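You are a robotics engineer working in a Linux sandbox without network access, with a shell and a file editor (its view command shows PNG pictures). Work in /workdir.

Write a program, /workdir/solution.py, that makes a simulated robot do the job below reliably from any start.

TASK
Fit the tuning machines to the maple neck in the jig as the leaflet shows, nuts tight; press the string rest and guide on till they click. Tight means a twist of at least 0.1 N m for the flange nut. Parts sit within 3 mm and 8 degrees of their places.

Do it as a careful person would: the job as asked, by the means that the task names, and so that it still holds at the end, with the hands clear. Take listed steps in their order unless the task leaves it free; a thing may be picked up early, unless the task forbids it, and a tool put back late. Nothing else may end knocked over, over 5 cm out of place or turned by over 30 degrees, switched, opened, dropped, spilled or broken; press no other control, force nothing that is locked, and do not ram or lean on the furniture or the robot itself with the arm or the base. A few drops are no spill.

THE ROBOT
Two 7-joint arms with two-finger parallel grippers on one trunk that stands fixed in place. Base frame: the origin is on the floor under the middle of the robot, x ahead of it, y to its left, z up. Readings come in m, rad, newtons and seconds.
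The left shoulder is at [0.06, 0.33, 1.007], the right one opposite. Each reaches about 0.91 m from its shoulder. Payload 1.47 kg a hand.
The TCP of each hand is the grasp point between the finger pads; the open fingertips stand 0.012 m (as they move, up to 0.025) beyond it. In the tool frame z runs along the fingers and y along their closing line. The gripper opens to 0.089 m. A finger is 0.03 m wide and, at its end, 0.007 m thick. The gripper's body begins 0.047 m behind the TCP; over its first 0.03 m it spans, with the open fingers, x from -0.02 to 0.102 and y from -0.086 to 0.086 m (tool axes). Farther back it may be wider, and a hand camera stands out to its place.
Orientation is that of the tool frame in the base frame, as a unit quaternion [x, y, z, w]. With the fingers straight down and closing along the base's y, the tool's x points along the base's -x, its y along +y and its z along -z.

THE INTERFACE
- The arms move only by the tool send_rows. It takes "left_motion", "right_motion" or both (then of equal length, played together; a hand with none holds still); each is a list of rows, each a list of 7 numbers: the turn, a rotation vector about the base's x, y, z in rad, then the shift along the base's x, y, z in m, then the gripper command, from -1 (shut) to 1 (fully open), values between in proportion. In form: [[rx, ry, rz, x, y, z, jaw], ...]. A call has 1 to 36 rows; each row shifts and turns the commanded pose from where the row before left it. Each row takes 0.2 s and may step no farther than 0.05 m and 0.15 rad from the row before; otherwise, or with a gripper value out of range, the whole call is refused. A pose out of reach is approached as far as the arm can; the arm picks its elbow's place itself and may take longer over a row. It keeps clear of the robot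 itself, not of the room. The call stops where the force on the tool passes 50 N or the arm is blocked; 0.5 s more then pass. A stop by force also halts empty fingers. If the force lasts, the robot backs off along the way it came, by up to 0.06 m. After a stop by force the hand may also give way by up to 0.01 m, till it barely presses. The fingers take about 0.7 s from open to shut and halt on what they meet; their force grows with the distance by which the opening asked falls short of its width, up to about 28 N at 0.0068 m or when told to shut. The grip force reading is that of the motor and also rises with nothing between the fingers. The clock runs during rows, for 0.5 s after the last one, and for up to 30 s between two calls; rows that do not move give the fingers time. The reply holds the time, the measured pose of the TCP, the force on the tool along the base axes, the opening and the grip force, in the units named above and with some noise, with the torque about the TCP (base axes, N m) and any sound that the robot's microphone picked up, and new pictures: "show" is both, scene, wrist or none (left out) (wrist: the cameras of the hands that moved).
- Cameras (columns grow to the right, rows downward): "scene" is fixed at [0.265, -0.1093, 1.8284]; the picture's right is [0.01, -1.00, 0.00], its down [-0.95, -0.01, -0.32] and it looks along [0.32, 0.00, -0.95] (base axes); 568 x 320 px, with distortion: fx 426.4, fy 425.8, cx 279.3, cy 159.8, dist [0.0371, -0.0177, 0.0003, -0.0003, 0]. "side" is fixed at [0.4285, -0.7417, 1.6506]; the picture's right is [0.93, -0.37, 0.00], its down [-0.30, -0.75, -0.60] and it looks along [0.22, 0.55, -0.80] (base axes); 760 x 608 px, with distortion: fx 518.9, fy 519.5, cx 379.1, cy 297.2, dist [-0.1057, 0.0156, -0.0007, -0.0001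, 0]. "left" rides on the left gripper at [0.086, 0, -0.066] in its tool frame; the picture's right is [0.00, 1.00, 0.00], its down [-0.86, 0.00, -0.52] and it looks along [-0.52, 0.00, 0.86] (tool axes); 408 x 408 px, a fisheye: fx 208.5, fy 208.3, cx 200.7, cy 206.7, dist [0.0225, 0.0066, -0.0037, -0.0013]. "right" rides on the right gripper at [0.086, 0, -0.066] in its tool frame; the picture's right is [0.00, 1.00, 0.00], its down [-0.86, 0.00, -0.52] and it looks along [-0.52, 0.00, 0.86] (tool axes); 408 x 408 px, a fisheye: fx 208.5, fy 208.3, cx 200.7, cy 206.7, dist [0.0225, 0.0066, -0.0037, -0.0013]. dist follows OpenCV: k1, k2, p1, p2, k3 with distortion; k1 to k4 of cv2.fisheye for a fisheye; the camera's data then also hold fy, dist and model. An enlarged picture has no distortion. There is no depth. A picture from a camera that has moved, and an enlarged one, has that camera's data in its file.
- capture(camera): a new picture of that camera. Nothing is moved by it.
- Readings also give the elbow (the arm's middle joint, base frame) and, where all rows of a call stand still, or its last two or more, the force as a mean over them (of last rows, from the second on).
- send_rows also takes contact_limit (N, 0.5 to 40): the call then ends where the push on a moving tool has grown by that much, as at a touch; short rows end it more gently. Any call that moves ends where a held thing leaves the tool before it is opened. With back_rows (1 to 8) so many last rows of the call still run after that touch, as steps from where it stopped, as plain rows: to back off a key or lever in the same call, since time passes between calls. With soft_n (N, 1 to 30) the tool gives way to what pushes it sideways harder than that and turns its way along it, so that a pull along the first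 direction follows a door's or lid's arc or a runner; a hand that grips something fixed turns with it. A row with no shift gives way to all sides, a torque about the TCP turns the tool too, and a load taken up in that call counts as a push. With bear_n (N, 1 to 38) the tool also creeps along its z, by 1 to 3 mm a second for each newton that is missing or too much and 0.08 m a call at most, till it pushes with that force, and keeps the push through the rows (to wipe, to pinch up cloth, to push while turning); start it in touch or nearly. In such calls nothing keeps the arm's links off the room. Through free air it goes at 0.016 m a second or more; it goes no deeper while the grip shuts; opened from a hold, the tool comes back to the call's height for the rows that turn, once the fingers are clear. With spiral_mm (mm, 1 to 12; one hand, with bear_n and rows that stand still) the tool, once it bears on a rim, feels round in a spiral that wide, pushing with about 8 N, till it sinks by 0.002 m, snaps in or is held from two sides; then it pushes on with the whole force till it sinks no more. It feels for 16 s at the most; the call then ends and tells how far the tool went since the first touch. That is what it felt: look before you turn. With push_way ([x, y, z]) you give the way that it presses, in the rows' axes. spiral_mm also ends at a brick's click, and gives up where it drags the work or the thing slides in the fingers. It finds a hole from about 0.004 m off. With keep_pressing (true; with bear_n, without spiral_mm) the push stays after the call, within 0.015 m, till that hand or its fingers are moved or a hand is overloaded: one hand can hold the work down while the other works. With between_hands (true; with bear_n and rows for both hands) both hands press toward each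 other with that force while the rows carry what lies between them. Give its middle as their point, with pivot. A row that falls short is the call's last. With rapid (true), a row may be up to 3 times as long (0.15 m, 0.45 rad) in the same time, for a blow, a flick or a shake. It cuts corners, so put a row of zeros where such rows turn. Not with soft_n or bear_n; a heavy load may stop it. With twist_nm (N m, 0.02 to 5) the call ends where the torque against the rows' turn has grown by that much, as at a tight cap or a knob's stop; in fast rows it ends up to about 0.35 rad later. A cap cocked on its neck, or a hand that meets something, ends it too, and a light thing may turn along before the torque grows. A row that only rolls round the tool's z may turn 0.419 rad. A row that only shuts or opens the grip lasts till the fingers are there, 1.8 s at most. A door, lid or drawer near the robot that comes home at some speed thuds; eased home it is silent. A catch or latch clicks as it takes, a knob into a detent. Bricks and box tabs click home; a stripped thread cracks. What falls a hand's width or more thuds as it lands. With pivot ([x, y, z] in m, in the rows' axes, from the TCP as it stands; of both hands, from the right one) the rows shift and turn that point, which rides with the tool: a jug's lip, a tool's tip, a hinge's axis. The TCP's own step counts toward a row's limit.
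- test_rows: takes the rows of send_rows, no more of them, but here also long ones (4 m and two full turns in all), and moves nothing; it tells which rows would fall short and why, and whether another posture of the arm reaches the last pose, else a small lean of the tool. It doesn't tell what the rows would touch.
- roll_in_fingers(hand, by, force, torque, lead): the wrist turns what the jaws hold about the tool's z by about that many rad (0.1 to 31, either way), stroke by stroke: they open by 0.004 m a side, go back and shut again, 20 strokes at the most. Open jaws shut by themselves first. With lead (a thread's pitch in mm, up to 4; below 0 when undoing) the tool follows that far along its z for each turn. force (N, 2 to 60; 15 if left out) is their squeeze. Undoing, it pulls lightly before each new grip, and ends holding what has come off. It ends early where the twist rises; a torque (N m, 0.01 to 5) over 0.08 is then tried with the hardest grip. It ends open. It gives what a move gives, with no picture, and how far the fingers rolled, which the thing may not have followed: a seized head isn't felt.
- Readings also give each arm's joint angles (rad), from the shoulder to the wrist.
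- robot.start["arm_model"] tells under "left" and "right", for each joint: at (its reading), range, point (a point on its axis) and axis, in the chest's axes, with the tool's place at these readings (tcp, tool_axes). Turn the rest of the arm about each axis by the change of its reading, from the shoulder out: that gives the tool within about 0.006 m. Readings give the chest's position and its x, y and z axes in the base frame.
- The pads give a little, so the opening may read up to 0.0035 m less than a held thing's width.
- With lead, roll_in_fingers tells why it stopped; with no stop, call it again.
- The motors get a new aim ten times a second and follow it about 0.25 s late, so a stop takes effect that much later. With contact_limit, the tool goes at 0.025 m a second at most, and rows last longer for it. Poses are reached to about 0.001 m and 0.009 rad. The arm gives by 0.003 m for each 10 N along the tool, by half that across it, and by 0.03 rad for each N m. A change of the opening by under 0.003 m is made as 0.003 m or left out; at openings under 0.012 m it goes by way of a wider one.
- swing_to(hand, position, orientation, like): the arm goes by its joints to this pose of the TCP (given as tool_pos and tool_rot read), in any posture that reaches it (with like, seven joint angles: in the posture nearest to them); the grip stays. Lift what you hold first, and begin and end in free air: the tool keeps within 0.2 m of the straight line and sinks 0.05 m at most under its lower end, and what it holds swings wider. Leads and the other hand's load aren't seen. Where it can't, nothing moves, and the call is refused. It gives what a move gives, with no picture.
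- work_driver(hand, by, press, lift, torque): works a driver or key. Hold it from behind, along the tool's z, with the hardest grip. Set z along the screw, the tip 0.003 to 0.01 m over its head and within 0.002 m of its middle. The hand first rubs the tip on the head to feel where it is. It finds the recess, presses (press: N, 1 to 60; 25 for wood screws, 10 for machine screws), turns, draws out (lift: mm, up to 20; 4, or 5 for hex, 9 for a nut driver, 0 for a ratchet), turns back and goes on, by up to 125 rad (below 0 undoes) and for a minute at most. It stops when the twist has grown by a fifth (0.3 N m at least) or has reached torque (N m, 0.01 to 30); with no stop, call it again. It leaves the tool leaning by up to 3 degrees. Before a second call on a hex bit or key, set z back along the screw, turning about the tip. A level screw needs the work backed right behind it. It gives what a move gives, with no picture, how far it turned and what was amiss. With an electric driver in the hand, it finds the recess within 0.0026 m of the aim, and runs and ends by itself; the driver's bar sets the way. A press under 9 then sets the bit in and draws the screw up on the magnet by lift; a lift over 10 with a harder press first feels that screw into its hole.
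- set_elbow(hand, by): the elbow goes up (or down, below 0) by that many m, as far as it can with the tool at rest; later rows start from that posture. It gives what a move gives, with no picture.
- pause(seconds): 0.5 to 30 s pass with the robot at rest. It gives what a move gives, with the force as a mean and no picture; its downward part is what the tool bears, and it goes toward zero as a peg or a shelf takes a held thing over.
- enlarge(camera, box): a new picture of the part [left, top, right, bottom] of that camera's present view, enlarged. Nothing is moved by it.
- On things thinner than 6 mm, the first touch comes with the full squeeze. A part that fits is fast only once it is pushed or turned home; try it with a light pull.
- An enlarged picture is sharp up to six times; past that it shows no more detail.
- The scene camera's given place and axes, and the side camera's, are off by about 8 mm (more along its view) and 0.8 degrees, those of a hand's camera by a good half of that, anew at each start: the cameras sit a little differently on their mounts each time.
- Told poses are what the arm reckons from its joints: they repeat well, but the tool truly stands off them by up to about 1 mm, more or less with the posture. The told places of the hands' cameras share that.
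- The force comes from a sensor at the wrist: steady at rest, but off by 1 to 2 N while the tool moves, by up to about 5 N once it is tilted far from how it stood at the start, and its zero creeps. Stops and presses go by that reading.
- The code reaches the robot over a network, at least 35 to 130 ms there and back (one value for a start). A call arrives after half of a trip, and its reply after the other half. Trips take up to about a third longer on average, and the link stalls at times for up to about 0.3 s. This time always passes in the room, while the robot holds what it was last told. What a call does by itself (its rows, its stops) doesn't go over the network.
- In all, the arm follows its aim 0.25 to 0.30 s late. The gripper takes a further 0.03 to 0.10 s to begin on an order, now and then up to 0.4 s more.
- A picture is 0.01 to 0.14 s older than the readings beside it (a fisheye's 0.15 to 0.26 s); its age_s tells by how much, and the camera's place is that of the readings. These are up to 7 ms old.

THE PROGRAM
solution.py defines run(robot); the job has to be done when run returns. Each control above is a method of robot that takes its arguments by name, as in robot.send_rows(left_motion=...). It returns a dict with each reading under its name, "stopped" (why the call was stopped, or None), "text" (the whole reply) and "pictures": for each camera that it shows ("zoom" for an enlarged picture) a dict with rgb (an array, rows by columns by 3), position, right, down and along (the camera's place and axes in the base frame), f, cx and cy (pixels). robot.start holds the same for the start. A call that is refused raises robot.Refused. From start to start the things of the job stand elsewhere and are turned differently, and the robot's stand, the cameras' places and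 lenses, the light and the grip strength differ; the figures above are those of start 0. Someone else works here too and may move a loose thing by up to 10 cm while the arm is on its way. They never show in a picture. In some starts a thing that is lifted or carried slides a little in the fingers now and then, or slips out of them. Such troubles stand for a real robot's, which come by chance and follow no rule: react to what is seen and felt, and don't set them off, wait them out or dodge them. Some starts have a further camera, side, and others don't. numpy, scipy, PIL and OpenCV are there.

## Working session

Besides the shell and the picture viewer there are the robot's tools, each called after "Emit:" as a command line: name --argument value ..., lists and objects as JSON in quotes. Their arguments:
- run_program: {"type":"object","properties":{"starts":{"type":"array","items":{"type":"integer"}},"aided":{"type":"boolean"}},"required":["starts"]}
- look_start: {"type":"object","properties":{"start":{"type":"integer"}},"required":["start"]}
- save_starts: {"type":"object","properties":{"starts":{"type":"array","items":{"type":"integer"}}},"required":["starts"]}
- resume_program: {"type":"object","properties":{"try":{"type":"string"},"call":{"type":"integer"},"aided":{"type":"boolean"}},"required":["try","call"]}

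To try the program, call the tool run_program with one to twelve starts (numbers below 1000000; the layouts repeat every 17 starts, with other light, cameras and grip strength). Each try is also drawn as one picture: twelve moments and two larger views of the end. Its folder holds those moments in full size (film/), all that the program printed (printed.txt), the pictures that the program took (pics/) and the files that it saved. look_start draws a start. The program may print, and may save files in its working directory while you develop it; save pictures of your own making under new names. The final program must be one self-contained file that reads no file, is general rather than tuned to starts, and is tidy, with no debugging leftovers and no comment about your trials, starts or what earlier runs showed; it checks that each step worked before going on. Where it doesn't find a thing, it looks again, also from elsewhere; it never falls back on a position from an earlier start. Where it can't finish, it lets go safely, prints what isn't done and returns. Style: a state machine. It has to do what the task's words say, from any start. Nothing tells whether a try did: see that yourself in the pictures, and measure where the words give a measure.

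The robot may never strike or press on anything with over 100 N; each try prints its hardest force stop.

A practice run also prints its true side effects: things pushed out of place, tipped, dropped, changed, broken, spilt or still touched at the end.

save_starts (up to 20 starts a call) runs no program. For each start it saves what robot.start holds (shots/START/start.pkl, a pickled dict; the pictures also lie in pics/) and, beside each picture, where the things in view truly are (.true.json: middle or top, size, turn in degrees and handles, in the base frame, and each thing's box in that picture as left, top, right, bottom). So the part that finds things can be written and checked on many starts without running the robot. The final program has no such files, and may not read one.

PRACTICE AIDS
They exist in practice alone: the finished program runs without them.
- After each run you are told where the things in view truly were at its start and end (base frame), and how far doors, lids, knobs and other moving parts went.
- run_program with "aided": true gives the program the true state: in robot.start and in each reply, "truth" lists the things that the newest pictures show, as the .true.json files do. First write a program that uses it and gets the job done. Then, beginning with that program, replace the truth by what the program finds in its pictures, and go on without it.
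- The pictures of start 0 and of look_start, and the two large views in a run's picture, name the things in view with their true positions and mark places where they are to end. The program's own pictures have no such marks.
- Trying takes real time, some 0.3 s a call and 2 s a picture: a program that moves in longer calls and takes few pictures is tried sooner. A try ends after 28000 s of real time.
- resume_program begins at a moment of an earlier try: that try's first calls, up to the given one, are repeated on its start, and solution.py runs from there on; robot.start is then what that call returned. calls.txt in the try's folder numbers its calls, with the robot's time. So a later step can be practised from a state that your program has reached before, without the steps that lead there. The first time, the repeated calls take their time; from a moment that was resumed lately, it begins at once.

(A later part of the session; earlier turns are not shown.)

```bash
cd /workdir; cat src/40_bench.py
```

```text
# ---------------------------------------------------------------- the bench

JIG_BESIDE_NECK = Pose(vec(133, 0, -11))
BOARD_UNDER_JIG = Pose(vec(-55, -100, -15))
VANTAGES = vec(0, 335), vec(45, 290), vec(-10, 380)
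ANY_YAW = range(0, 360, 15)
PASSING_HEIGHT, SWINGING_HEIGHT = 0.095, 0.11
LEEWAY = 8 * MM
FLOOR = 8 * MM
CLUTTER_GAP, CLUTTER_HEIGHT = 0.025, 0.085
DRAG = 30


class Bench:
    """What is known of the things on the bench, and the moves that find, fetch and put down loose parts."""

    def __init__(self, robot):
        self.left, self.right = Arm(robot, 'left'), Arm(robot, 'right')
        self.neck = self.jig = self.board = None
        self.loose, self.fitted = [], []
        self.refuted, self.fumbled, self.blocked = [], [], []
        self.reference, self.mat, self.vain_searches = [], None, 0

    # ---- getting about

    def travel(self, arm, goal):
        arm.travel(goal, self.jig.p[2] + PASSING_HEIGHT)

    def carry(self, arm, goal, leeway=LEEWAY):
        """Takes what the arm holds to over the goal, by the way along which it would have least far to fall.

        Near anything tall the hand goes by feel, since a part that has slid in the fingers hangs lower than reckoned.
        """
        kind, hold = arm.held
        relief = Relief(self.board, self.fixtures() + [part.placed for part in self.loose + self.fitted])
        walls, roof, ground = relief.spread(0.025), relief.spread(leeway), relief.spread(-6 * MM)
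        unseen = TUNER.points[:, 2].max() if self.missing(TUNERS) > (kind is TUNERS) else FLOOR
        roof.heights = np.maximum(roof.heights, self.board.p[2] + unseen) + leeway
        held = hold.inverse()(kind.shape.points[::5])
        body = np.r_[held, whole_hand(kind.width).points]
        start, end = arm.aim, Pose([*goal.p[:2], arm.aim.p[2]], goal.R)

        def route(*vias):
            stops = start, righted(start), *vias, righted(end), end
            poses = [start] + [pose for a, b in zip(stops, stops[1:]) for pose in arm.path(a, b, 0.02)]
            lifts, rows = np.array([-roof.gap(pose(body)) for pose in poses]), np.arange(len(poses))
            lifts[0], lifts[-1] = max(lifts[0], 0.0), max(lifts[-1], goal.p[2] - end.p[2])
            lifts = (lifts - 12 * MM * (abs(rows - rows[:, None]) - 1).clip(0)).max(1)
            return [pose.raised(lift) for pose, lift in zip(poses, lifts)]

        def risk(poses):
            return sum(1 + (ground.gap(pose(held)) / 0.025) ** 2 for pose in poses)

        vias = [Pose([*self.board(vec(x, y))[:2], end.p[2]], righted(end).R) for x in range(-95, 96, 30) for y in range(170, 451, 35)]
        poses = min([route()] + [route(via) for via in vias if arm.reaches(via.raised(0.06))], key=risk)
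        log('carry', len(poses), risk(poses), np.array([ground.gap(pose(held)) for pose in poses[::2]]).round(3) * 1e3)
        clear = list(itertools.takewhile(lambda pose: walls.under(pose(held)).max() < self.board.p[2] + 13 * MM, poses[1:]))
        arm.follow(arm.path(start, poses[0], 0.015) + poses[:1] + clear, guarded=poses[1 + len(clear):])

    def descend(self, arm, goal):
        """Comes down to the goal from above, feeling for anything in the way; returns the hand's load in free air."""
        if arm.held:
            self.carry(arm, goal.raised(2 * MM))
        else:
            self.travel(arm, goal.raised(np.clip(self.jig.p[2] + PASSING_HEIGHT - goal.p[2], 0.0, 0.05)))
        load = arm.load
        if arm.touch(goal, 5.0, 3 * MM, hold=2):
            self.blocked.append(goal)
            log('blocked', (arm.pose.p - goal.p) * 1e3, arm.read('force'))
            raise Trouble(f'something is in the way of the {arm.side} hand')
        return load

    def retire(self, arm, goal):
        """Goes half of the way to a goal high above the bench and swings the rest."""
        if norm(goal.p - arm.pose.p) > 5 * MM or angle_between(goal.R, arm.pose.R) > 3.0:
            start = arm.aim.raised(max(0.0, self.jig.p[2] + SWINGING_HEIGHT - arm.aim.p[2]))
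            poses = arm.path(righted(start), goal) or [goal]
            self.travel(arm, poses[len(poses) // 2])
            arm.swing(goal)

    def park(self, arm):
        self.retire(arm, Pose(arm.shoulder + vec(340, 0, 80), pointing(180)))

    def use(self, arm):
        """Gets the other arm out of this one's way."""
        self.park(self.right if arm is self.left else self.left)
        return arm

    def hand_for(self, pose):
        """The left arm if it reaches the pose with ease, else whichever reaches it better."""
        return self.use(max(self.left, self.right, key=lambda arm: min(arm.slack(pose.raised(0.04)), 12 * MM)))

    # ---- choosing a hold

    def fixtures(self):
        return [(NECK, self.neck), (NESTS, self.jig), (PLATE, self.jig), (BOARD, self.board)]

    def known(self):
        return [part for part in self.loose + self.fitted if part.sure]

    def obstacles(self, but=None):
        return np.concatenate([pose(shape.points) for shape, pose in self.fixtures()]
                              + [part.points[::3] for part in self.loose + self.fitted if part is not but])

    def effort(self, arm, opening, tool, points):
        """How awkward it is for the arm to stand at that pose with its jaws so far open; infinite if it cannot."""
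        if not (arm.reaches(tool) and arm.reaches(tool.raised(self.jig.p[2] + SWINGING_HEIGHT - tool.p[2]))):
            return np.inf
        room = arm.clearance(tool, opening, points) - 0.6 * MM
        if room <= 0.0:
            return np.inf
        hand = (self.board.inverse() @ tool)(whole_hand(opening).points)
        overhang = np.minimum((hand - BOARD_HALF)[:, :2].max(1) - CLUTTER_GAP, CLUTTER_HEIGHT - hand[:, 2]).max(initial=0.0)
        setbacks = sum(norm(tool.p - pose.p) < 15 * MM and angle_between(tool.R, pose.R) < 6.0 for pose in self.blocked)
        return (arm.winding(tool) / 110) ** 2 + 2 * MM / room + overhang / (3 * MM) + 3 * setbacks

    def bound_for(self, arm, part, holds, places):
        """Those holds with which the arm can set the part on one of the places, with that effort added."""
        points = self.obstacles(but=part)
        holds = [(hold, cost + min(self.effort(arm, part.kind.opening, place @ hold, points) for place in places))
                 for hold, cost in holds]
        return [(hold, cost) for hold, cost in holds if cost < np.inf]

    def choose(self, arm, part, holds):
        """The least effort with which the arm takes the part, and the hold for that."""
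        best, points = (np.inf, None), self.obstacles(but=None if part.stray else part)
        for hold, cost in sorted(holds, key=lambda way: way[1]):
            if cost < best[0]:
                cost += self.effort(arm, part.kind.opening, part.pose @ hold, points)
                best = (cost, hold) if cost < best[0] else best
        return best

    def handiest(self, arm, places):
        """That one of the places on which the arm most easily sets what it holds."""
        (kind, hold), points = arm.held, self.obstacles()
        return min(places, key=lambda place: self.effort(arm, kind.opening, place @ hold, points))

    # ---- looking for parts

    def missing(self, kind):
        """How many parts of that kind are neither fitted nor known to lie about."""
        return kind.count - sum(part.kind.name == kind.name for part in self.fitted + self.loose)

    def doubts(self, kind, spot):
        """How often a part of that kind has been looked for or reached for at that spot in vain."""
        return sum(name == kind.name and norm((spot - other)[:2]) < 8 * MM for name, other in self.refuted + self.fumbled)

    def look_out(self, vantage):
        """Brings the left hand's camera high over a point of the board."""
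        self.retire(self.use(self.left), self.left.viewpoint(self.board(vantage), 0.30, 8))

    def overview(self):
        """Whole pictures that between them show the loose parts, the jig and the table round them."""
        self.look_out(VANTAGES[0])
        self.left.grip(FULL_OPENING)
        views = [self.left.look()]
        for vantage, winding in (VANTAGES[0], 90), (vec(50, 70), 0):
            self.left.go(self.left.viewpoint(self.board(vantage), 0.30, 8, winding))
            views.append(self.left.look())
        return views

    def survey(self):
        """Looks over the end of the board where the loose parts lie; strays are kept in mind."""
        self.look_out(VANTAGES[self.vain_searches % len(VANTAGES)])
        survey = Survey([self.left.look(self.board(vec(x, y)), 0.097) for x in (-75, 75) for y in (260, 410)], self.board)
        self.mat = survey.hue
        self.loose = [part for part in self.loose if part.stray and self.doubts(part.kind, part.pose.p) < 2]
        for part in self.loose:
            survey.claim(part)
        for kind in TUNERS, NUTS, RESTS, GUIDES:
            avoid = [spot for _, spot in self.refuted + self.fumbled if self.doubts(kind, spot) > 1]
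            self.loose += survey.find(kind, self.missing(kind) * (3 if kind is GUIDES else 1), avoid)
        log('survey', [sum(p.kind is k for p in self.loose) for k in (TUNERS, NUTS, RESTS, FLAT_RESTS, GUIDES)])
        return survey

    def landing(self, view, point):
        """Where the line of sight through a point meets the neck, the jig, the board or the table."""
        spots = np.array([view.cast(point, self.board.p[2] + z * MM) for z in range(55, -11, -1)])
        return spots[np.argmax(spots[:, 2] <= Relief(self.board, self.fixtures()).under(spots))]

    def look_round(self, kind, spot):
        """Pictures of a spot from above and from two sides, without the known parts of that kind."""
        arm, views = self.use(self.left), []
        poses = [arm.viewpoint(spot, 0.19, angle, winding) for angle in (0, 28, -18) for winding in (0, 70, -70)]
        poses = [pose for pose in poses if arm.reaches(pose.raised(0.02))]
        arm.grip(FULL_OPENING)
        for _ in poses[:3]:
            taken = np.array([view.camera.p for view in views])
            self.travel(arm, max(poses, key=lambda pose: norm(taken - pose(arm.mount.p)).min()) if views else poses[0])
            views.append(arm.look(spot, kind.radius + SEARCH_RADIUS + 5 * MM))
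        alike = [part.placed for part in self.known() if part.kind.name == kind.name]
        return [view.without(alike).behind((NECK, self.neck.raised(-2 * MM)), *alike) for view in views]

    def look_down(self, kind, spot):
        """The best fit of a part that stands or lies in any way near a spot."""
        ground = Relief(self.board, [(NECK, self.neck), (PLATE, self.jig), (BOARD, self.board)])
        spot = np.r_[spot[:2], ground.under(spot)]
        views = self.look_round(kind, spot)
        if not views:
            return Part(kind, upright(spot), 0.0)
        log('spot', kind.name, len(views), self.board.inverse()(spot) * 1e3, self.mat)
        seen = identify(views, kind, spot, ground, self.mat)
        log('look down', seen.kind.name, seen.merit, self.board.inverse() @ seen.pose, 'gap', ground.gap(seen.points) * 1e3)
        for view in views:
            show(view, seen.placed)
        if seen.pose.tilt < 8.0 and abs(seen.pose.p[2] - self.board.p[2]) < 3 * MM:
            return Part(seen.kind, upright([*seen.pose.p[:2], self.board.p[2]], seen.pose.yaw), seen.merit)
        return seen

    def make_out(self, kind, spot):
        """Looks down at a spot, and once more at what it shows if that is neither clearly the part nor clearly not."""
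        seen = self.look_down(kind, spot)
        if 0.6 < seen.merit < 1.15:
            return max(seen, self.look_down(kind, seen.middle), key=merit_of)
        return seen

    def look_closely(self, arm, part):
        """What a picture from close by makes of a standing part."""
        yaw = arm.facing(part.pose.p) - part.pose.yaw
        hovers = [part.pose.raised(0.05) @ part.kind.hold(yaw, pitch) for pitch in (0, 10, 20, -10, -20, 30)]
        self.travel(self.use(arm), next((pose for pose in hovers if arm.reaches(pose.raised(0.03))), hovers[-1]))
        view = arm.look(part.middle, part.kind.radius + 14 * MM)
        seen = inspect(view, part, self.board)
        log('inspect', seen.kind.name, 'flat' * (seen.kind is FLAT_RESTS), part.merit, seen.merit, self.board.inverse() @ seen.pose)
        show(view, seen.placed)
        return seen

    def confirm(self, arm, part):
        """Makes sure of a part and its pose: from close by, and from several sides if it is a stray or there is a doubt."""
        seen = Part(part.kind, part.pose, 0.0) if part.stray else self.look_closely(arm, part)
        self.loose = [other for other in self.loose if other is not part and norm(other.pose.p - seen.pose.p) > 14 * MM]
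        if not seen.sure or self.doubts(part.kind, part.pose.p):
            seen = max(seen, self.make_out(part.kind, part.middle), key=merit_of)
        if not seen.sure:
            self.refuted += [(part.kind.name, part.pose.p)] * 2
            raise Trouble(f'the {part.kind.name} is not where it seemed to be')
        return self.note(seen)

    def note(self, seen):
        """Keeps a part in mind, in place of whatever else was less surely seen there."""
        self.loose = [part for part in self.loose if part.sure or norm(seen.points - part.middle).min() > 10 * MM] + [seen]
        self.refuted = [(name, spot) for name, spot in self.refuted if norm((spot - seen.pose.p)[:2]) > 10 * MM]
        return seen

    def leads(self, kind, survey):
        """Where a lost part may be: under where it slipped, where the bench has changed, where the survey hints at one."""
        known = [part.placed for part in self.known() if part.kind.name == kind.name or part in self.loose]
        changed = [(size, self.landing(after, spot)) for before, after in zip(self.reference, self.overview())
                   for size, spot in changes(before, after, self.board, known)]
        changed += [(80, arm.lost_at) for arm in (self.left, self.right) if arm.lost_at is not None]
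        log('hunt', [(size, (self.board.inverse()(spot) * 1e3).round().tolist()) for size, spot in changed])
        return ([spot for _, spot in sorted(changed, key=lambda change: -change[0])[:8]]
                + [part.pose.p for part in survey.find(kind, 3, strictness=0.5)])

    def hunt(self, kind, survey):
        """Follows up the leads, the fresh ones first, till one shows a part of that kind."""
        searched = []
        for spot in sorted(self.leads(kind, survey), key=lambda spot: self.doubts(kind, spot)):
            if all(norm((spot - other)[:2]) > 0.6 * SEARCH_RADIUS for other in searched):
                searched.append(spot)
                seen = self.make_out(kind, spot)
                if seen.sure:
                    return self.note(seen)
                self.refuted.append((kind.name, spot))
        return None

    def pick_out(self, kind, effort=lambda part: 0.0):
        """Surveys the loose parts and returns the handiest of that kind; strays come first."""
        def rank(part):
            return (-12.0 if part.stray else min(effort(part), 20.0) - 4 * part.merit) + 30 * self.doubts(kind, part.pose.p)

        survey = self.survey()
        found = self.hunt(kind, survey) if self.missing(kind) > 0 else None
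        parts = [part for part in self.loose if part.kind.name == kind.name]
        if not parts:
            self.refuted, self.vain_searches = [], self.vain_searches + 1
            raise Trouble(f'no {kind.name} is to be seen')
        part = min(parts, key=rank)
        return part if part is found and part.stray else self.confirm(self.left, part)

    # ---- handling parts

    def take(self, arm, part, hold):
        """Grips the part and lifts it a little."""
        self.fumbled.append((part.kind.name, part.pose.p))
        if hold is None:
            raise Trouble(f'the {part.kind.name} cannot be got at')
        kind, tool = part.kind, part.pose @ hold
        self.use(arm).grip(kind.opening)
        unladen = self.descend(arm, tool)
        if norm(arm.pose.p - tool.p) > 0.8 * MM:
            arm.settle(tool, 0.6 * MM)
        width = arm.grip(0.0)
        log('take', kind.name, 'width', width * 1e3, 'winding', arm.winding(tool), 'lean', 180 - tool.tilt, 'miss', (arm.pose.p - tool.p) * 1e3)
        if not -3 * MM < width - kind.width < 4.5 * MM:
            raise Trouble(f'the {kind.name} is not between the fingers')
        miss = part.pose.inverse()(arm.pose.p) - hold.p
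        arm.rise(4 * MM)
        log('weight', arm.load - unladen)
        if arm.load - unladen > 1.8:
            arm.go(tool)
            raise Trouble(f'the fingers hold something heavier than the {kind.name}')
        arm.held = kind, hold.shifted(miss - hold.R[:, 1] * (miss @ hold.R[:, 1]))
        arm.lost_at = None
        self.fumbled.pop()
        self.loose.remove(part)

    def put_down(self, arm, places=None):
        """Sets what the arm holds on a free spot of the mat; places gives a spot's poses for it, with their costs."""
        (kind, hold), points = self.use(arm).held, self.obstacles()

        def as_held(spot):
            turns = [turn('z', yaw) if hold.tilt > 140.0 else pointing(yaw) @ hold.R.T for yaw in ANY_YAW]
            return [(kind.resting(spot, R), 0.0) for R in turns]

        tall = points[points[:, 2] > self.board.p[2] + 2 * MM]
        spots = [self.board(vec(x, y)) for x in range(-100, 101, 20) for y in range(225, 431, 20)]
        spots.sort(key=lambda spot: 0.1 * norm(spot - arm.pose.p)
                   - min(norm((tall - spot)[:, :2]).min(), kind.radius + 25 * MM))
        for spot in spots:
            options = [(cost + self.effort(arm, kind.opening, place @ hold, points), place)
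                       for place, cost in (places or as_held)(spot)
                       if norm((tall - place(kind.middle))[:, :2]).min() > 0.9 * kind.radius]
            effort, place = min(options, key=lambda option: option[0], default=(np.inf, None))
            if effort < np.inf:
                break
        else:
            raise Trouble(f'there is no room to put the {kind.name} down')
        goal = place @ hold
        self.carry(arm, goal, LEEWAY if places else 4 * LEEWAY)
        arm.touch(goal.raised(-4 * MM), slow=30 * MM)
        log('put down', kind.name, self.board.inverse() @ place, (arm.pose.p - goal.p) * 1e3)
        if arm.pose.p[2] - goal.p[2] > 30 * MM:
            self.blocked.append(goal)
            raise Trouble(f'the {kind.name} does not come down on the mat')
        arm.release()
        arm.rise(0.05)
        self.loose.append(Part(kind, place))
        return place

    def places_for(self, taker, holds):
        """A function that gives the upright poses on a spot, each with the taker's effort for its best hold there."""
        def cost(place):
            return min((cost + (taker.winding(place @ hold) / 110) ** 2 for hold, cost in holds
                        if taker.reaches((place @ hold).raised(0.04)) and taker.slack(place @ hold) > 0.025), default=np.inf)

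        return lambda spot: [(upright(spot, yaw), cost(upright(spot, yaw))) for yaw in ANY_YAW]

    def shift(self, part, taker, holds):
        """Moves a part with the left hand from where it is awkward to get to a better spot."""
        (beyond, out), yaws = beyond_edge(self.board, part.pose.p), ANY_YAW
        if part.kind in RESTS.guises:
            part.kind, yaws = FLAT_RESTS, (90, 270)
        elif part.kind is NUTS and part.pose.p[2] < self.board.p[2] - MM and beyond < 15 * MM:
            part.pose = upright([*part.pose(vec(z=4.5))[:2], self.board.p[2] - BOARD_THICKNESS], part.pose.yaw)
            yaws = [heading(out) - part.pose.yaw + yaw for yaw in (0, 180)]
        _, hold = self.choose(self.left, part, part.kind.holds(yaws, offsets=(-12, -10, -8, 8, 10, 12)))
        if hold is None:
            return self.drag(part)
        self.take(self.left, part, hold)
        self.put_down(self.left, self.places_for(taker, holds))

    def rescue_holds(self, part):
        """A stray as the jaws can take it across its axis, and the holds for that, the cheaper the better they right it."""
        part.kind = kind = CROSSWISE_RESTS if part.kind is FLAT_RESTS else part.kind
        ground, waists = Relief(self.board, self.fixtures()), part.pose(kind.waists)
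        axis, corners = (waists[1] - waists[0]) / norm(waists[1] - waists[0]), np.concatenate(hand_solids(kind.opening))
        holds = []
        for yaw in heading(axis) + np.array(ANY_YAW):
            skew = abs(pointing(yaw)[:, 1] @ axis)
            for waist, pitch, offset, depth in itertools.product(
                    waists, (0, -16, 16, 30), (0, -7, 7, -12, 12), (2, 4, 8)) if skew < 0.2 else ():
                tool = Pose(waist, pointing(yaw, pitch)) @ Pose(vec(offset, 0, depth) - finger_reach(kind.width) * UP)
                if ground.gap(tool(corners)) > 0.8 * MM:
                    hold = part.pose.inverse() @ tool
                    tilt = kind.righting(hold)[1]
                    holds.append((hold, tilt / 8 + 8 * (tilt > 40) + abs(pitch) / 10 + abs(offset) / 8 + 8 / depth + 15 * skew))
        return part, holds

    def drag(self, part):
        """Draws a part that the jaws cannot get round toward open ground, with the shut fingers' tips on its top."""
        arm, points, others = self.left, part.points, self.obstacles(but=part)
        top = points[points[:, 2] > points[:, 2].max() - 2 * MM].mean(0)
        hindrances = KDTree(others[others[:, 2] > points[:, 2].min() + 2 * MM])
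        tools = [(Pose(top) @ hold, cost) for hold, cost in PROD.holds(ANY_YAW, (0, 12, 26), (-11, 11))]
        tools = [(tool, cost) for tool, cost in tools if self.effort(arm, 0.0, tool, others) < np.inf]

        def drawback(shift):
            room = np.mean([min(hindrances.query(points[::9] + share * shift)[0].min(), 12 * MM) for share in (0.2, 0.5, 1.0)])
            return (max(beyond_edge(self.board, top + shift)[0] + 0.02, 0.0) - room) / MM

        self.fumbled.append((part.kind.name, part.pose.p))
        shifts = sorted((turn('z', way) @ vec(DRAG) for way in ANY_YAW), key=drawback)
        for shift in shifts[2 * self.doubts(part.kind, part.pose.p) - 2:][:12]:
            efforts = [cost + max(self.effort(arm, 0.0, tool.shifted(share * shift), others) for share in (0, 0.5, 1))
                       for tool, cost in tools]
            if min(efforts, default=np.inf) < np.inf:
                break
        else:
            raise Trouble(f'the {part.kind.name} cannot be got at')
        tool, _ = tools[np.argmin(efforts)]
        self.use(arm).grip(0.0)
        self.travel(arm, tool.raised(0.014))
        arm.touch(tool.raised(-5 * MM), slow=19 * MM)
        log('drag', self.board.inverse() @ part.pose, shift @ self.board.R * 1e3, 'touch', (arm.pose.p - tool.p) * 1e3)
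        arm.send(arm.path(arm.aim, arm.aim.shifted(shift), 3 * MM), bear_n=4, soft_n=6, push_way=DOWNWARD)
        log('dragged', (arm.pose.p - tool.p) @ self.board.R * 1e3, arm.read('force'))
        self.loose.remove(part)
        arm.rise(0.04)

    def rescue(self, part):
        """Takes a stray up and sets it on the mat: on its foot, or else so that it can be tipped onto that next."""
        arm = self.left
        _, hold = self.choose(arm, *self.rescue_holds(part))
        if hold is None or self.doubts(part.kind, part.pose.p) % 3 == 2:
            return self.drag(part)
        self.take(arm, part, hold)
        pitch, tilt = part.kind.righting(hold)
        log('rescue', 'hold', hold, 'pitch', pitch, 'tilt', tilt)
        windings = (-30, 30, 45) if pitch > 30 else (-90, 90) if tilt > 40 and pitch < 0 else range(-60, 61, 15)
        self.put_down(arm, lambda spot: [(part.kind.resting(spot, pointing(arm.facing(spot) + winding, pitch) @ hold.R.T), 0.0)
                                         for winding in windings])

    def fetch(self, arm, part, holds, places=()):
        """Takes a part up with a hold that suits one of the places; tells if it has, or has only made it easier to get."""
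        kind = part.kind
        if part.stray:
            self.rescue(part)
            return False
        holds = self.bound_for(arm, part, holds, places) if places else holds
        if not holds:
            raise Trouble(f'the place of the {kind.name} is out of reach')
        effort, hold = self.choose(arm, part, holds)
        log('fetch', kind.name, 'effort', effort, 'least', min(cost for _, cost in holds))
        off_mat = abs(part.pose.p[2] - self.board.p[2]) > MM or part.pose.tilt > 5.0
        if off_mat or effort > min(cost for _, cost in holds) + 9.0:
            self.shift(part, arm, holds)
            return False
        if arm is self.right:
            part = self.confirm(arm, part)
            _, hold = self.choose(arm, part, holds if part.kind is kind else [])
        self.take(arm, part, hold)
        return True

    def present(self, arm, place, height, radius):
        """Brings the held part that high over its place and corrects the hold by a close picture, which it returns."""
        kind, hold = arm.held
        self.descend(arm, (place @ hold).raised(height))
        tool = Pose(arm.pose.p, (place @ hold).R)
        expected = tool @ hold.inverse()
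        view = arm.look((expected(kind.middle) + place(kind.middle)) / 2, radius)
        seen, merit = locate(view, kind.shape, [expected], 2.5 * MM, kind.freedom)
        log('held', kind.name, merit, expected.inverse() @ seen, 'width', arm.opening * 1e3)
        show(view, (kind.shape, seen))
        if merit < 0.35:
            raise Trouble(f'the {kind.name} has shifted in the fingers')
        arm.held = kind, seen.inverse() @ tool
        return view.behind((kind.shape, seen))
```

```bash
cd /workdir; cat src/27_parts.py src/25_find.py
```

```text
# ---------------------------------------------------------------- loose parts

BOARD_HALF = vec(135, 460, 0)
BOARD_THICKNESS = 9 * MM
FLANGE_RADIUS = 8.9 * MM
STEEPEST_PITCH = 68
SEARCH_RADIUS = 35 * MM
SURE_FROM_ALL_SIDES = 0.43


def brass(rgb, mat):
    red, green, blue = np.moveaxis(rgb / mat, -1, 0)
    return (red - blue > 0.4 * (red + blue)) & (green < 0.85 * red) & (green > 0.4 * red)


def pale(rgb, mat):
    ratio = rgb / mat
    return (ratio.min(-1) > 1.25) & (ratio.min(-1) > 0.7 * ratio.max(-1))


def dark(rgb, mat):
    """Dark spots, but not dark lines or areas."""
    grey = cv2.GaussianBlur(rgb.mean(-1), (0, 0), 2.5)
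    lines = np.ones((1, 35)), np.ones((35, 1)), np.eye(25), np.eye(25)[::-1]
    around = np.min([cv2.morphologyEx(grey, cv2.MORPH_CLOSE, np.uint8(line)) for line in lines], 0)
    return np.clip(5 * (1 - grey / (around + 1)), 0, 1) * (grey < 0.75 * mat.mean(-1))


class Kind:
    """A sort of part, with lengths given in millimetres.

    count: how many the kit has.
    width, opening, height: what the jaws close on, how far they open for it and how high their tips stay.
    period: the turn about z after which it looks the same; 0 for a round part.
    colour, patch: a test for a telling colour, and points of its top that have it.
    least, sure: how well a survey and a close picture must bear it out.
    waists, most_tilt: points along an axis across which it can be taken however it lies, and how far it may lie tilted.
    guises: the kinds that are the same part, on one of its faces or another.
    """

    def __init__(self, name, shape, count, width, opening, height=0.0, period=360, colour=None, patch=(),
                 least=1.0, sure=1.0, waists=(), most_tilt=180):
        self.name, self.shape, self.count, self.period, self.guises = name, shape, count, period, [self]
        self.width, self.opening, self.height = width * MM, opening * MM, height * MM
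        self.colour, self.patch, self.least, self.sure = colour, np.array(patch, float) * MM, least, sure
        self.waists, self.most_tilt = np.array(waists, float) * MM, most_tilt
        self.freedom = PLANAR if period else SLIDING
        self.middle = (shape.points.min(0) + shape.points.max(0)) / 2
        self.radius = norm(shape.points - self.middle).max()

    def hold(self, yaw, pitch=0.0, offset=0.0):
        """The tool's pose in the part's frame; leaning fingers take the part by their lower corner."""
        R, side = pointing(0.0, pitch), np.copysign(1.0, pitch)
        inset = np.clip(1.2 / np.tan(np.radians(abs(pitch) + 1e-6)), 5.0, 15.0)
        corner = R @ (vec(-15.0 * side) + finger_reach(self.width) * UP)
        return upright(vec(), yaw) @ Pose(vec(inset * side + offset) + self.height * UP - corner, R)

    def holds(self, yaws, pitches=(0, 8, 16, 24, 28, -8, -16), offsets=()):
        """Ways to hold the part, each with a measure of how awkward it is."""
        ways = [(pitch, 0.0) for pitch in pitches] + [(0, offset) for offset in offsets]
        return [(self.hold(yaw, pitch, offset), max(pitch, -1.5 * pitch) / 6 + abs(offset) / 5)
                for yaw in yaws for pitch, offset in ways]

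    def resting(self, spot, R):
        """The pose in which the part, so turned, rests on a spot."""
        return Pose(spot - min(0.0, (self.shape.points @ R[2]).min()) * UP, R)

    def attitudes(self, step=15):
        """The ways in which the part can be turned, in steps of that many degrees."""
        for tilt in range(0, self.most_tilt + 1, step):
            count = max(1, round(360 * np.sin(np.radians(tilt)) / step))
            for yaw, roll in itertools.product(np.arange(count) * 360 / count, range(0, self.period or 1, step)):
                yield Rotation.from_euler('ZXZ', (yaw, tilt, roll), degrees=True).as_matrix()

    def righting(self, hold):
        """The pitch that brings the part, so held, nearest to upright with the hand off the ground; the tilt left then."""
        pitches = np.arange(-16, STEEPEST_PITCH + 1, 2)
        ups = np.c_[np.sin(np.radians(pitches)), 0 * pitches, -np.cos(np.radians(pitches))].T
        hand, part = np.concatenate(hand_solids(self.opening)), hold.inverse()(np.concatenate(self.shape.solids))
        tilts = np.degrees(np.arccos(np.clip(hold.R[2] @ ups / norm(hold.R[2, ::2]), -1.0, 1.0)))
        tilts[(hand @ ups).min(0) < (part @ ups).min(0) - MM] = 180.0
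        return pitches[tilts.argmin()], tilts.min()


class Part:
    """A part where it was seen, and how surely: from a merit of 1 on beyond doubt. A stray does not stand on the mat."""

    def __init__(self, kind, pose, merit=1.0, stray=False):
        self.kind, self.pose, self.merit, self.stray = kind, pose, merit, stray

    @property
    def middle(self):
        return self.pose(self.kind.middle)

    @property
    def points(self):
        return self.pose(self.kind.shape.points)

    @property
    def placed(self):
        return self.kind.shape, self.pose

    @property
    def sure(self):
        return self.merit >= 1.0


def merit_of(part):
    return part.merit


BAR = [(x, 0, 4) for x in range(-17, 18, 4)]
TUNERS = Kind('tuner', TUNER, 6, 8.7, 18, 13.0, 360, pale, [(x, y, 8) for x in (-4, 4) for y in (28, 35)], 0.5, 0.42,
              [(0, 0, z) for z in (17, 22, 28, 38)], 150)
NUTS = Kind('nut', NUT, 6, 13.9, 23, 2.3, 60, brass, lathe([(6.2, 7)], 12), 0.28, 0.6, [(0, 0, 4), (0, 0, 6)])
GUIDES = Kind('string guide', GUIDE, 1, 12.5, 22, 2.3, 0, dark, lathe([(4, 9)], 8), 0.3, 0.65, [(0, 0, 5), (0, 0, 9)])
RESTS = Kind('string rest', REST, 1, 6.1, 18, 7.0, 180, pale, BAR, 0.6, 0.5, [(x, 0, 8) for x in (-14, 0, 14)], 45)
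FLAT_RESTS = Kind('string rest', FLAT_REST, 1, 42.0, 52, 2.0, 180, pale, BAR, 0.6, 0.5, most_tilt=60)
CROSSWISE_RESTS = Kind('string rest', FLAT_REST, 1, 8.7, 22, 2.0, 180, pale, BAR, waists=[(x, 0, 3.5) for x in (-14, 0, 14)])
RESTS.guises = FLAT_RESTS.guises = CROSSWISE_RESTS.guises = [RESTS, FLAT_RESTS]
NECKS = Kind('neck', NECK, 1, 47.6, 68)
PROD = Kind('point for the shut fingers', PIN, 0, 0.0, 0.0)


def beyond_edge(board, point):
    """How far a point lies outside the board's nearest edge, and the level way out across that edge."""
    local = board.inverse()(point)
    axis = np.argmax((np.abs(local) - BOARD_HALF)[:2])
    return abs(local[axis]) - BOARD_HALF[axis], board.R[:, axis] * np.sign(local[axis])


class Relief:
    """How high things stand on and round the board, as a map with cells of 2 mm."""

    def __init__(self, board, things):
        self.into = (board @ Pose(vec(-400, -600))).inverse()
        self.heights = np.full((400, 650), board.p[2] - BOARD_THICKNESS, np.float32)
        for solid in sorted((pose(solid) for shape, pose in things for solid in shape.solids), key=lambda s: s[:, 2].max()):
            cv2.fillConvexPoly(self.heights, cv2.convexHull(self.cells(solid)[:, ::-1]), solid[:, 2].max())

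    def cells(self, points):
        return np.round(self.into(points)[..., :2] / (2 * MM)).clip(0, np.array(self.heights.shape) - 1).astype(np.int32)

    def spread(self, by):
        """The relief with all that stands out widened by that much, or narrowed if it is below 0."""
        relief, disc = copy.copy(self), cv2.getStructuringElement(cv2.MORPH_ELLIPSE, (round(abs(by) / MM) + 1,) * 2)
        relief.heights = (cv2.dilate if by > 0 else cv2.erode)(self.heights, disc)
        return relief

    def under(self, points):
        return self.heights[tuple(np.moveaxis(self.cells(points), -1, 0))]

    def gap(self, points):
        """The least height of the points over it."""
        return (points[:, 2] - self.under(points)).min()


class Survey:
    """Pictures taken from one place, joined to a plan of the board's end at the height of the parts' tops."""

    def __init__(self, views, board):
        self.views, self.frame = views, board @ Pose(vec(-175, 185, 9))
        xs, ys = np.arange(365) * MM, np.arange(325) * MM
        self.rgb, self.free = np.zeros((len(xs), len(ys), 3), np.float32), np.zeros((len(xs), len(ys)), np.uint8)
        for view in views:
            rgb, valid = plan_view(view, self.frame, xs, ys)
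            self.rgb[valid], self.free[valid] = rgb[valid], 1
        self.field = edge_field(np.sqrt(self.rgb / 255 + 0.01), 1.0) * cv2.erode(self.free, np.ones((7, 7)))[..., None]
        self.beyond = (np.abs((board.inverse() @ self.frame)(grid(xs, ys))) - BOARD_HALF)[..., :2].max(-1)
        on_mat = (self.beyond < -3 * MM) & (self.free > 0)
        self.hue = np.median(self.rgb[on_mat], 0)
        mat = np.where(on_mat[..., None], self.rgb, self.hue)
        self.mat = cv2.medianBlur(mat.astype(np.uint8), 71) + 1.0

    def matched(self, image, points, weights):
        """The weighted mean of the image at the points, for every shift of them."""
        stencil = np.zeros((91, 91), np.float32)
        np.add.at(stencil, tuple(np.round(points[:, :2] / MM).astype(int).T + 45), weights / len(points))
        return cv2.filter2D(image.astype(np.float32), -1, stencil, borderType=cv2.BORDER_CONSTANT)

    def merits(self, kind, pose, coloured):
        """For each place, how well the edges, along and across, and the colour of a part so turned match the plan."""
        shown = kind.shape.seen_from(pose.inverse()(UP))
        points, (tx, ty, _) = pose(kind.shape.points[shown]), (kind.shape.tangents[shown] @ pose.R.T).T
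        top = np.abs(points[:, 2] - 9 * MM) < 5 * MM
        along = np.abs(kind.shape.tangents[shown, 0]) > 0.7
        edges = [self.matched(self.field[..., 0], points[side], (tx * tx - ty * ty)[side])
                 - self.matched(self.field[..., 1], points[side], (2 * tx * ty)[side])
                 for side in (top & along, top & ~along)]
        return np.sqrt(np.prod(np.clip(edges, 0, 1), 0)) * self.matched(coloured, pose(kind.patch), 1.0)

    def claim(self, part):
        """Marks what the part covers in the plan as taken."""
        for solid in part.kind.shape.solids:
            spots = self.frame.inverse()(self.views[0].cast(part.pose(solid), self.frame.p[2])) / MM
            cover(self.free, spots[:, 1::-1], 5)

    def find(self, kind, count, avoid=(), strictness=1.0):
        """Up to so many parts of that kind on or close by the board, the clearest first, but none at the spots to avoid."""
        if count <= 0:
            return []
        coloured = kind.colour(self.rgb, self.mat) * self.free
        trials = [(guise, upright(vec(), yaw)) for guise in kind.guises for yaw in range(0, kind.period or 1, 6)]
        merits = np.array([self.merits(guise, pose, coloured) for guise, pose in trials])
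        best, which, parts = merits.max(0) * (self.beyond < 18 * MM), merits.argmax(0), []
        for spot in avoid:
            i, j, _ = self.frame.inverse()(spot) / MM
            cv2.circle(best, (int(j), int(i)), 8, 0.0, -1)
        while len(parts) < count and best.max() > strictness * kind.least:
            i, j = np.unravel_index(best.argmax(), best.shape)
            guise, pose = trials[which[i, j]]
            pose = refine(self.views, guise.shape, self.frame @ Pose(vec(i, j, -9), pose.R), guise.freedom)
            parts.append(Part(guise, pose, best[i, j] / kind.sure))
            self.claim(parts[-1])
            cv2.circle(best, (int(j), int(i)), 12, 0.0, -1)
            best *= self.free
        return parts


def changes(before, after, frame, known):
    """The spots of a level plan at which the later picture shows something new but the known shapes, with their sizes."""
    plan = frame(grid(np.arange(-0.16, 0.3, 2 * MM), np.arange(-0.2, 0.56, 2 * MM)))
    old, new = (view.sample(view.tones, view.project(plan)) for view in (before, after))
    near = np.ones((3, 3))
    differs = (np.maximum(new - cv2.dilate(old, near), cv2.erode(old, near) - new) > 0.1 * old.clip(0.5)).any(-1)
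    has_edges = cv2.morphologyEx(new, cv2.MORPH_GRADIENT, np.ones((5, 5))).max(-1) > 0.1
    points = plan[differs & has_edges & (after.sample(after.uncovered(known), after.project(plan)) > 0.5)]
    points, spots = points[before.shows(points) & after.shows(points)], []
    while len(points) > 5 and len(spots) < 6:
        trials = points[::len(points) // 500 + 1]
        close = norm(points - trials[:, None]) < 14 * MM
        patch = points[close[close.sum(1).argmax()]]
        spots.append((len(patch), patch.mean(0)))
        points = points[norm(points - patch.mean(0)) > 28 * MM]
    return spots


def stances(part, board):
    """The ways in which a surveyed part may stand: kind, trial poses and their range beyond the board's edge."""
    beyond, out = beyond_edge(board, part.pose.p)
    for kind in part.kind.guises:
        yaws = {0: [0], 60: range(0, 60, 10)}.get(kind.period, (-5, 0, 5))
        poses = [part.pose @ upright(vec(), yaw) for yaw in yaws]
        yield kind, poses, (-np.inf, 2 * MM)
        if beyond > -8 * MM:
            yield kind, [pose.raised(-BOARD_THICKNESS) for pose in poses], (4 * MM, np.inf)
        if beyond > -8 * MM and kind is NUTS:
            for tilt in np.radians((31, 37, 43, 49, 55)):
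                lean = np.r_[(FLANGE_RADIUS * np.sin(tilt) - BOARD_THICKNESS) * UP, np.cross(UP, out) * tilt]
                yield kind, [pose.twisted(lean) for pose in poses], (-3 * MM, 11 * MM)


def inspect(view, part, board):
    """What a close picture makes of a surveyed part."""
    view, fits = view.behind((BOARD, board.raised(-1.5 * MM))), [Part(part.kind, part.pose, 0.0)]
    for kind, poses, (low, high) in stances(part, board):
        pose, merit = locate(view, kind.shape, poses, 13 * MM, kind.freedom, keep=2)
        if low < beyond_edge(board, pose.p)[0] < high:
            fits.append(Part(kind, pose, merit / kind.sure))
    return max(fits, key=merit_of)


@functools.lru_cache(None)
def silhouette(kind, direction):
    """Some of the edge points, from the part's middle, and of the tangents that show from far off in that direction."""
    shown = kind.shape.seen_from(kind.middle + 0.2 * np.array(direction) / norm(direction))
    shown = shown[::len(shown) // 80 + 1]
    return kind.shape.points[shown] - kind.middle, kind.shape.tangents[shown]


class Sight:
    """A picture's edges, by their bearing, and a kind's colour, laid out level round a spot in cells of that size."""

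    def __init__(self, view, kind, spot, mat, cell):
        self.view, self.spot, self.cell, line = view, spot, cell, np.arange(-125, 126) * cell
        pixels = view.project(spot + grid(line, line))
        tones, valid = view.sample(view.tones, pixels), view.lens.covers(pixels)
        cosine, sine = np.moveaxis(edge_field(tones, 1.2), -1, 0) * valid
        self.edges = np.float32([cosine * np.cos(a) - sine * np.sin(a) for a in np.arange(24) * np.pi / 12]).ravel()
        self.colour = np.float32(kind.colour(255 * (tones ** 2 - 0.01), mat) * valid).ravel()
        self.ray = (view.camera.p - spot) / norm(view.camera.p - spot)
        self.stride, self.centre = np.array([len(line), 1]), len(self.colour) // 2

    def cells(self, points):
        return np.round((self.view.cast(points, self.spot[2]) - self.spot)[:, :2] / self.cell).astype(int) @ self.stride

    def match(self, kind, R, middles):
        """How well a part so turned matches with its middle in each of these cells: by edges along, across and colour."""
        points, tangents = silhouette(kind, tuple(np.round(7 * self.ray @ R)))
        tangents = tangents @ R.T
        bearings = np.round(heading((tangents - tangents[:, 2:] * self.ray / self.ray[2]).T) / 7.5).astype(int) % 24
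        cells = bearings * len(self.colour) + self.centre + self.cells(self.spot + points @ R.T)
        phases = np.exp(1j * np.pi / 12 * bearings)
        along = (phases / phases.sum()).real > 0
        sums = [self.edges.take(cells[side, None] + middles, mode='clip').sum(0) / (side.sum() + 2) for side in (along, ~along)]
        return *sums, self.tinted(kind, R, middles)

    def tinted(self, kind, R, middles):
        patch = self.cells(self.spot + (kind.patch - kind.middle) @ R.T)
        return self.colour.take(self.centre + patch[:, None] + middles, mode='clip').mean(0)


def identify(views, kind, spot, ground, mat, radius=SEARCH_RADIUS, cell=MM):
    """The best fit, within that radius of a spot on the ground, of a part that may stand or lie in any way."""
    def favour(tint):
        return np.minimum(1.0, tint + (0.85 if kind is TUNERS else 0.5))

    def unburied(guise, pose):
        points = pose(guise.shape.points[::7])
        return np.mean(points[:, 2] > ground.under(points) - 3 * MM)

    @functools.lru_cache(None)
    def places(height):
        middles = feet + height * MM * UP
        middles = middles[middles[:, 2] > ground.under(middles)]
        return middles, [sight.cells(middles) for sight in sights]

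    def fit(guise, pose):
        pose = refine(views, guise.shape, pose, FREE, np.ceil(np.maximum(np.array([3.5, 2.5, 1.7, 1.2, 0.8]) * cell, 0.8 * MM) * views[0].scale(spot)))
        tint = np.mean([sight.tinted(guise, pose.R, sight.cells(pose([guise.middle]))) for sight in sights])
        log('  trial', support(views, guise.shape, pose), tint, pose)
        merit = support(views, guise.shape, pose) * favour(tint) * unburied(guise, pose)
        return Part(guise, pose, merit / SURE_FROM_ALL_SIDES, stray=True)

    sights = [Sight(view, kind, spot + kind.middle[2] * UP, mat, cell) for view in views]
    line = np.arange(-radius, radius + cell, 2.5 * cell)
    around = spot + grid(line, line)[norm(grid(line, line)) <= radius]
    levels = np.arange(ground.under(around).min(), ground.under(around).max() + 13 * MM, 4 * cell)
    feet, trials = np.array([[x, y, z] for x, y, _ in around for z in levels]), []
    for guise in kind.guises:
        for R in guise.attitudes():
            middles, cells = places(round(guise.resting(vec(), R)(guise.middle)[2] / MM))
            along, across, tint = np.mean([sight.match(guise, R, at) for sight, at in zip(sights, cells)], 0).clip(0)
            merits = np.sqrt(along * across) * favour(tint)
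            pose = Pose(middles[merits.argmax()] - R @ guise.middle, R)
            trials.append(Part(guise, pose, merits.max() * unburied(guise, pose)))
    trials.sort(key=merit_of)
    best_by_tilt = {round(trial.pose.tilt): trial for trial in trials[:-10]}
    best = max((fit(trial.kind, trial.pose) for trial in [*trials[-10:], *best_by_tilt.values()]), key=merit_of)
    fits = [best] + [fit(best.kind, best.pose.raised(by * cell)) for by in (-8, -4, 0, 4)]
    if kind.radius < 15 * MM and radius > 6 * MM:
        fits.append(identify(views, kind, np.r_[best.middle[:2], ground.under(best.middle)], ground, mat, 6 * MM, 0.4 * MM))
    return max(fits, key=merit_of)
# ---------------------------------------------------------------- finding things

def grid(xs, ys):
    return np.stack(np.meshgrid(xs, ys, 0.0, indexing='ij'), -1)[:, :, 0]


def plan_view(view, frame, xs, ys):
    """The picture as seen from straight above, on a grid in a level frame, and where it is valid."""
    pixels = view.project(frame(grid(xs, ys)))
    return view.sample(view.rgb, pixels).astype(np.float32), view.lens.covers(pixels)


def find_headstock(view, heights):
    """The place where six dark spots on maple best match the holes, and how well they do."""
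    step = 1.5 * MM
    xs, ys = np.arange(0.2, 0.9, step), np.arange(-0.35, 0.45, step)
    best = 0.0, None
    for z in heights:
        rgb, valid = plan_view(view, Pose(z * UP), xs, ys)
        around = cv2.morphologyEx(cv2.GaussianBlur(rgb, (0, 0), 1.0), cv2.MORPH_CLOSE, np.ones((11, 11)))
        maple = valid & (around[..., 0] > 1.3 * around[..., 2]) & (around[..., 0] > 40)
        spots = maple * (1 - cv2.GaussianBlur(rgb[..., 0], (0, 0), 1.5) / (around[..., 0] + 1))
        for yaw in range(-45, 46, 3):
            shifts = np.round(POSTS @ turn('z', yaw).T * MM / step).astype(int)[:, :2]
            match = np.min([np.roll(spots, -shift, (0, 1)) for shift in shifts], 0)
            i, j = np.unravel_index(match.argmax(), match.shape)
            if match[i, j] > best[0]:
                best = match[i, j], upright([xs[i], ys[j], z], yaw)
    return best


def fit_holes(view, guess, radius):
    """The headstock's pose in one picture, and its support."""
    trials = [guess.raised(z * MM) @ upright(vec(), yaw) for z in (-12, -6, 0, 6, 12) for yaw in (-3, 0, 3)]
    return locate(view.linear(), HOLES, trials, radius, FREE)


def fit_mount(sightings, mount, neck):
    """The camera's true place on its hand, and the neck's pose, from sightings of the holes."""
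    def misses(x):
        holes = neck.twisted(LEVEL @ x[6:])(POSTS * MM)
        return np.concatenate([(view.lens.project((view.tool @ mount.twisted(x[:6])).inverse()(holes))
                                - view.project(seen(POSTS * MM))).ravel() / view.scale(seen.p) / (0.2 * MM)
                               for view, seen in sightings] + [x[:3] / vec(6, 6, 1), x[3:6] / 0.01])

    fit = least_squares(misses, np.zeros(10), x_scale=1e-3, loss='soft_l1')
    return mount.twisted(fit.x[:6]), neck.twisted(LEVEL @ fit.x[6:]), np.sqrt(np.mean(fit.fun ** 2)) * 0.2 * MM
```

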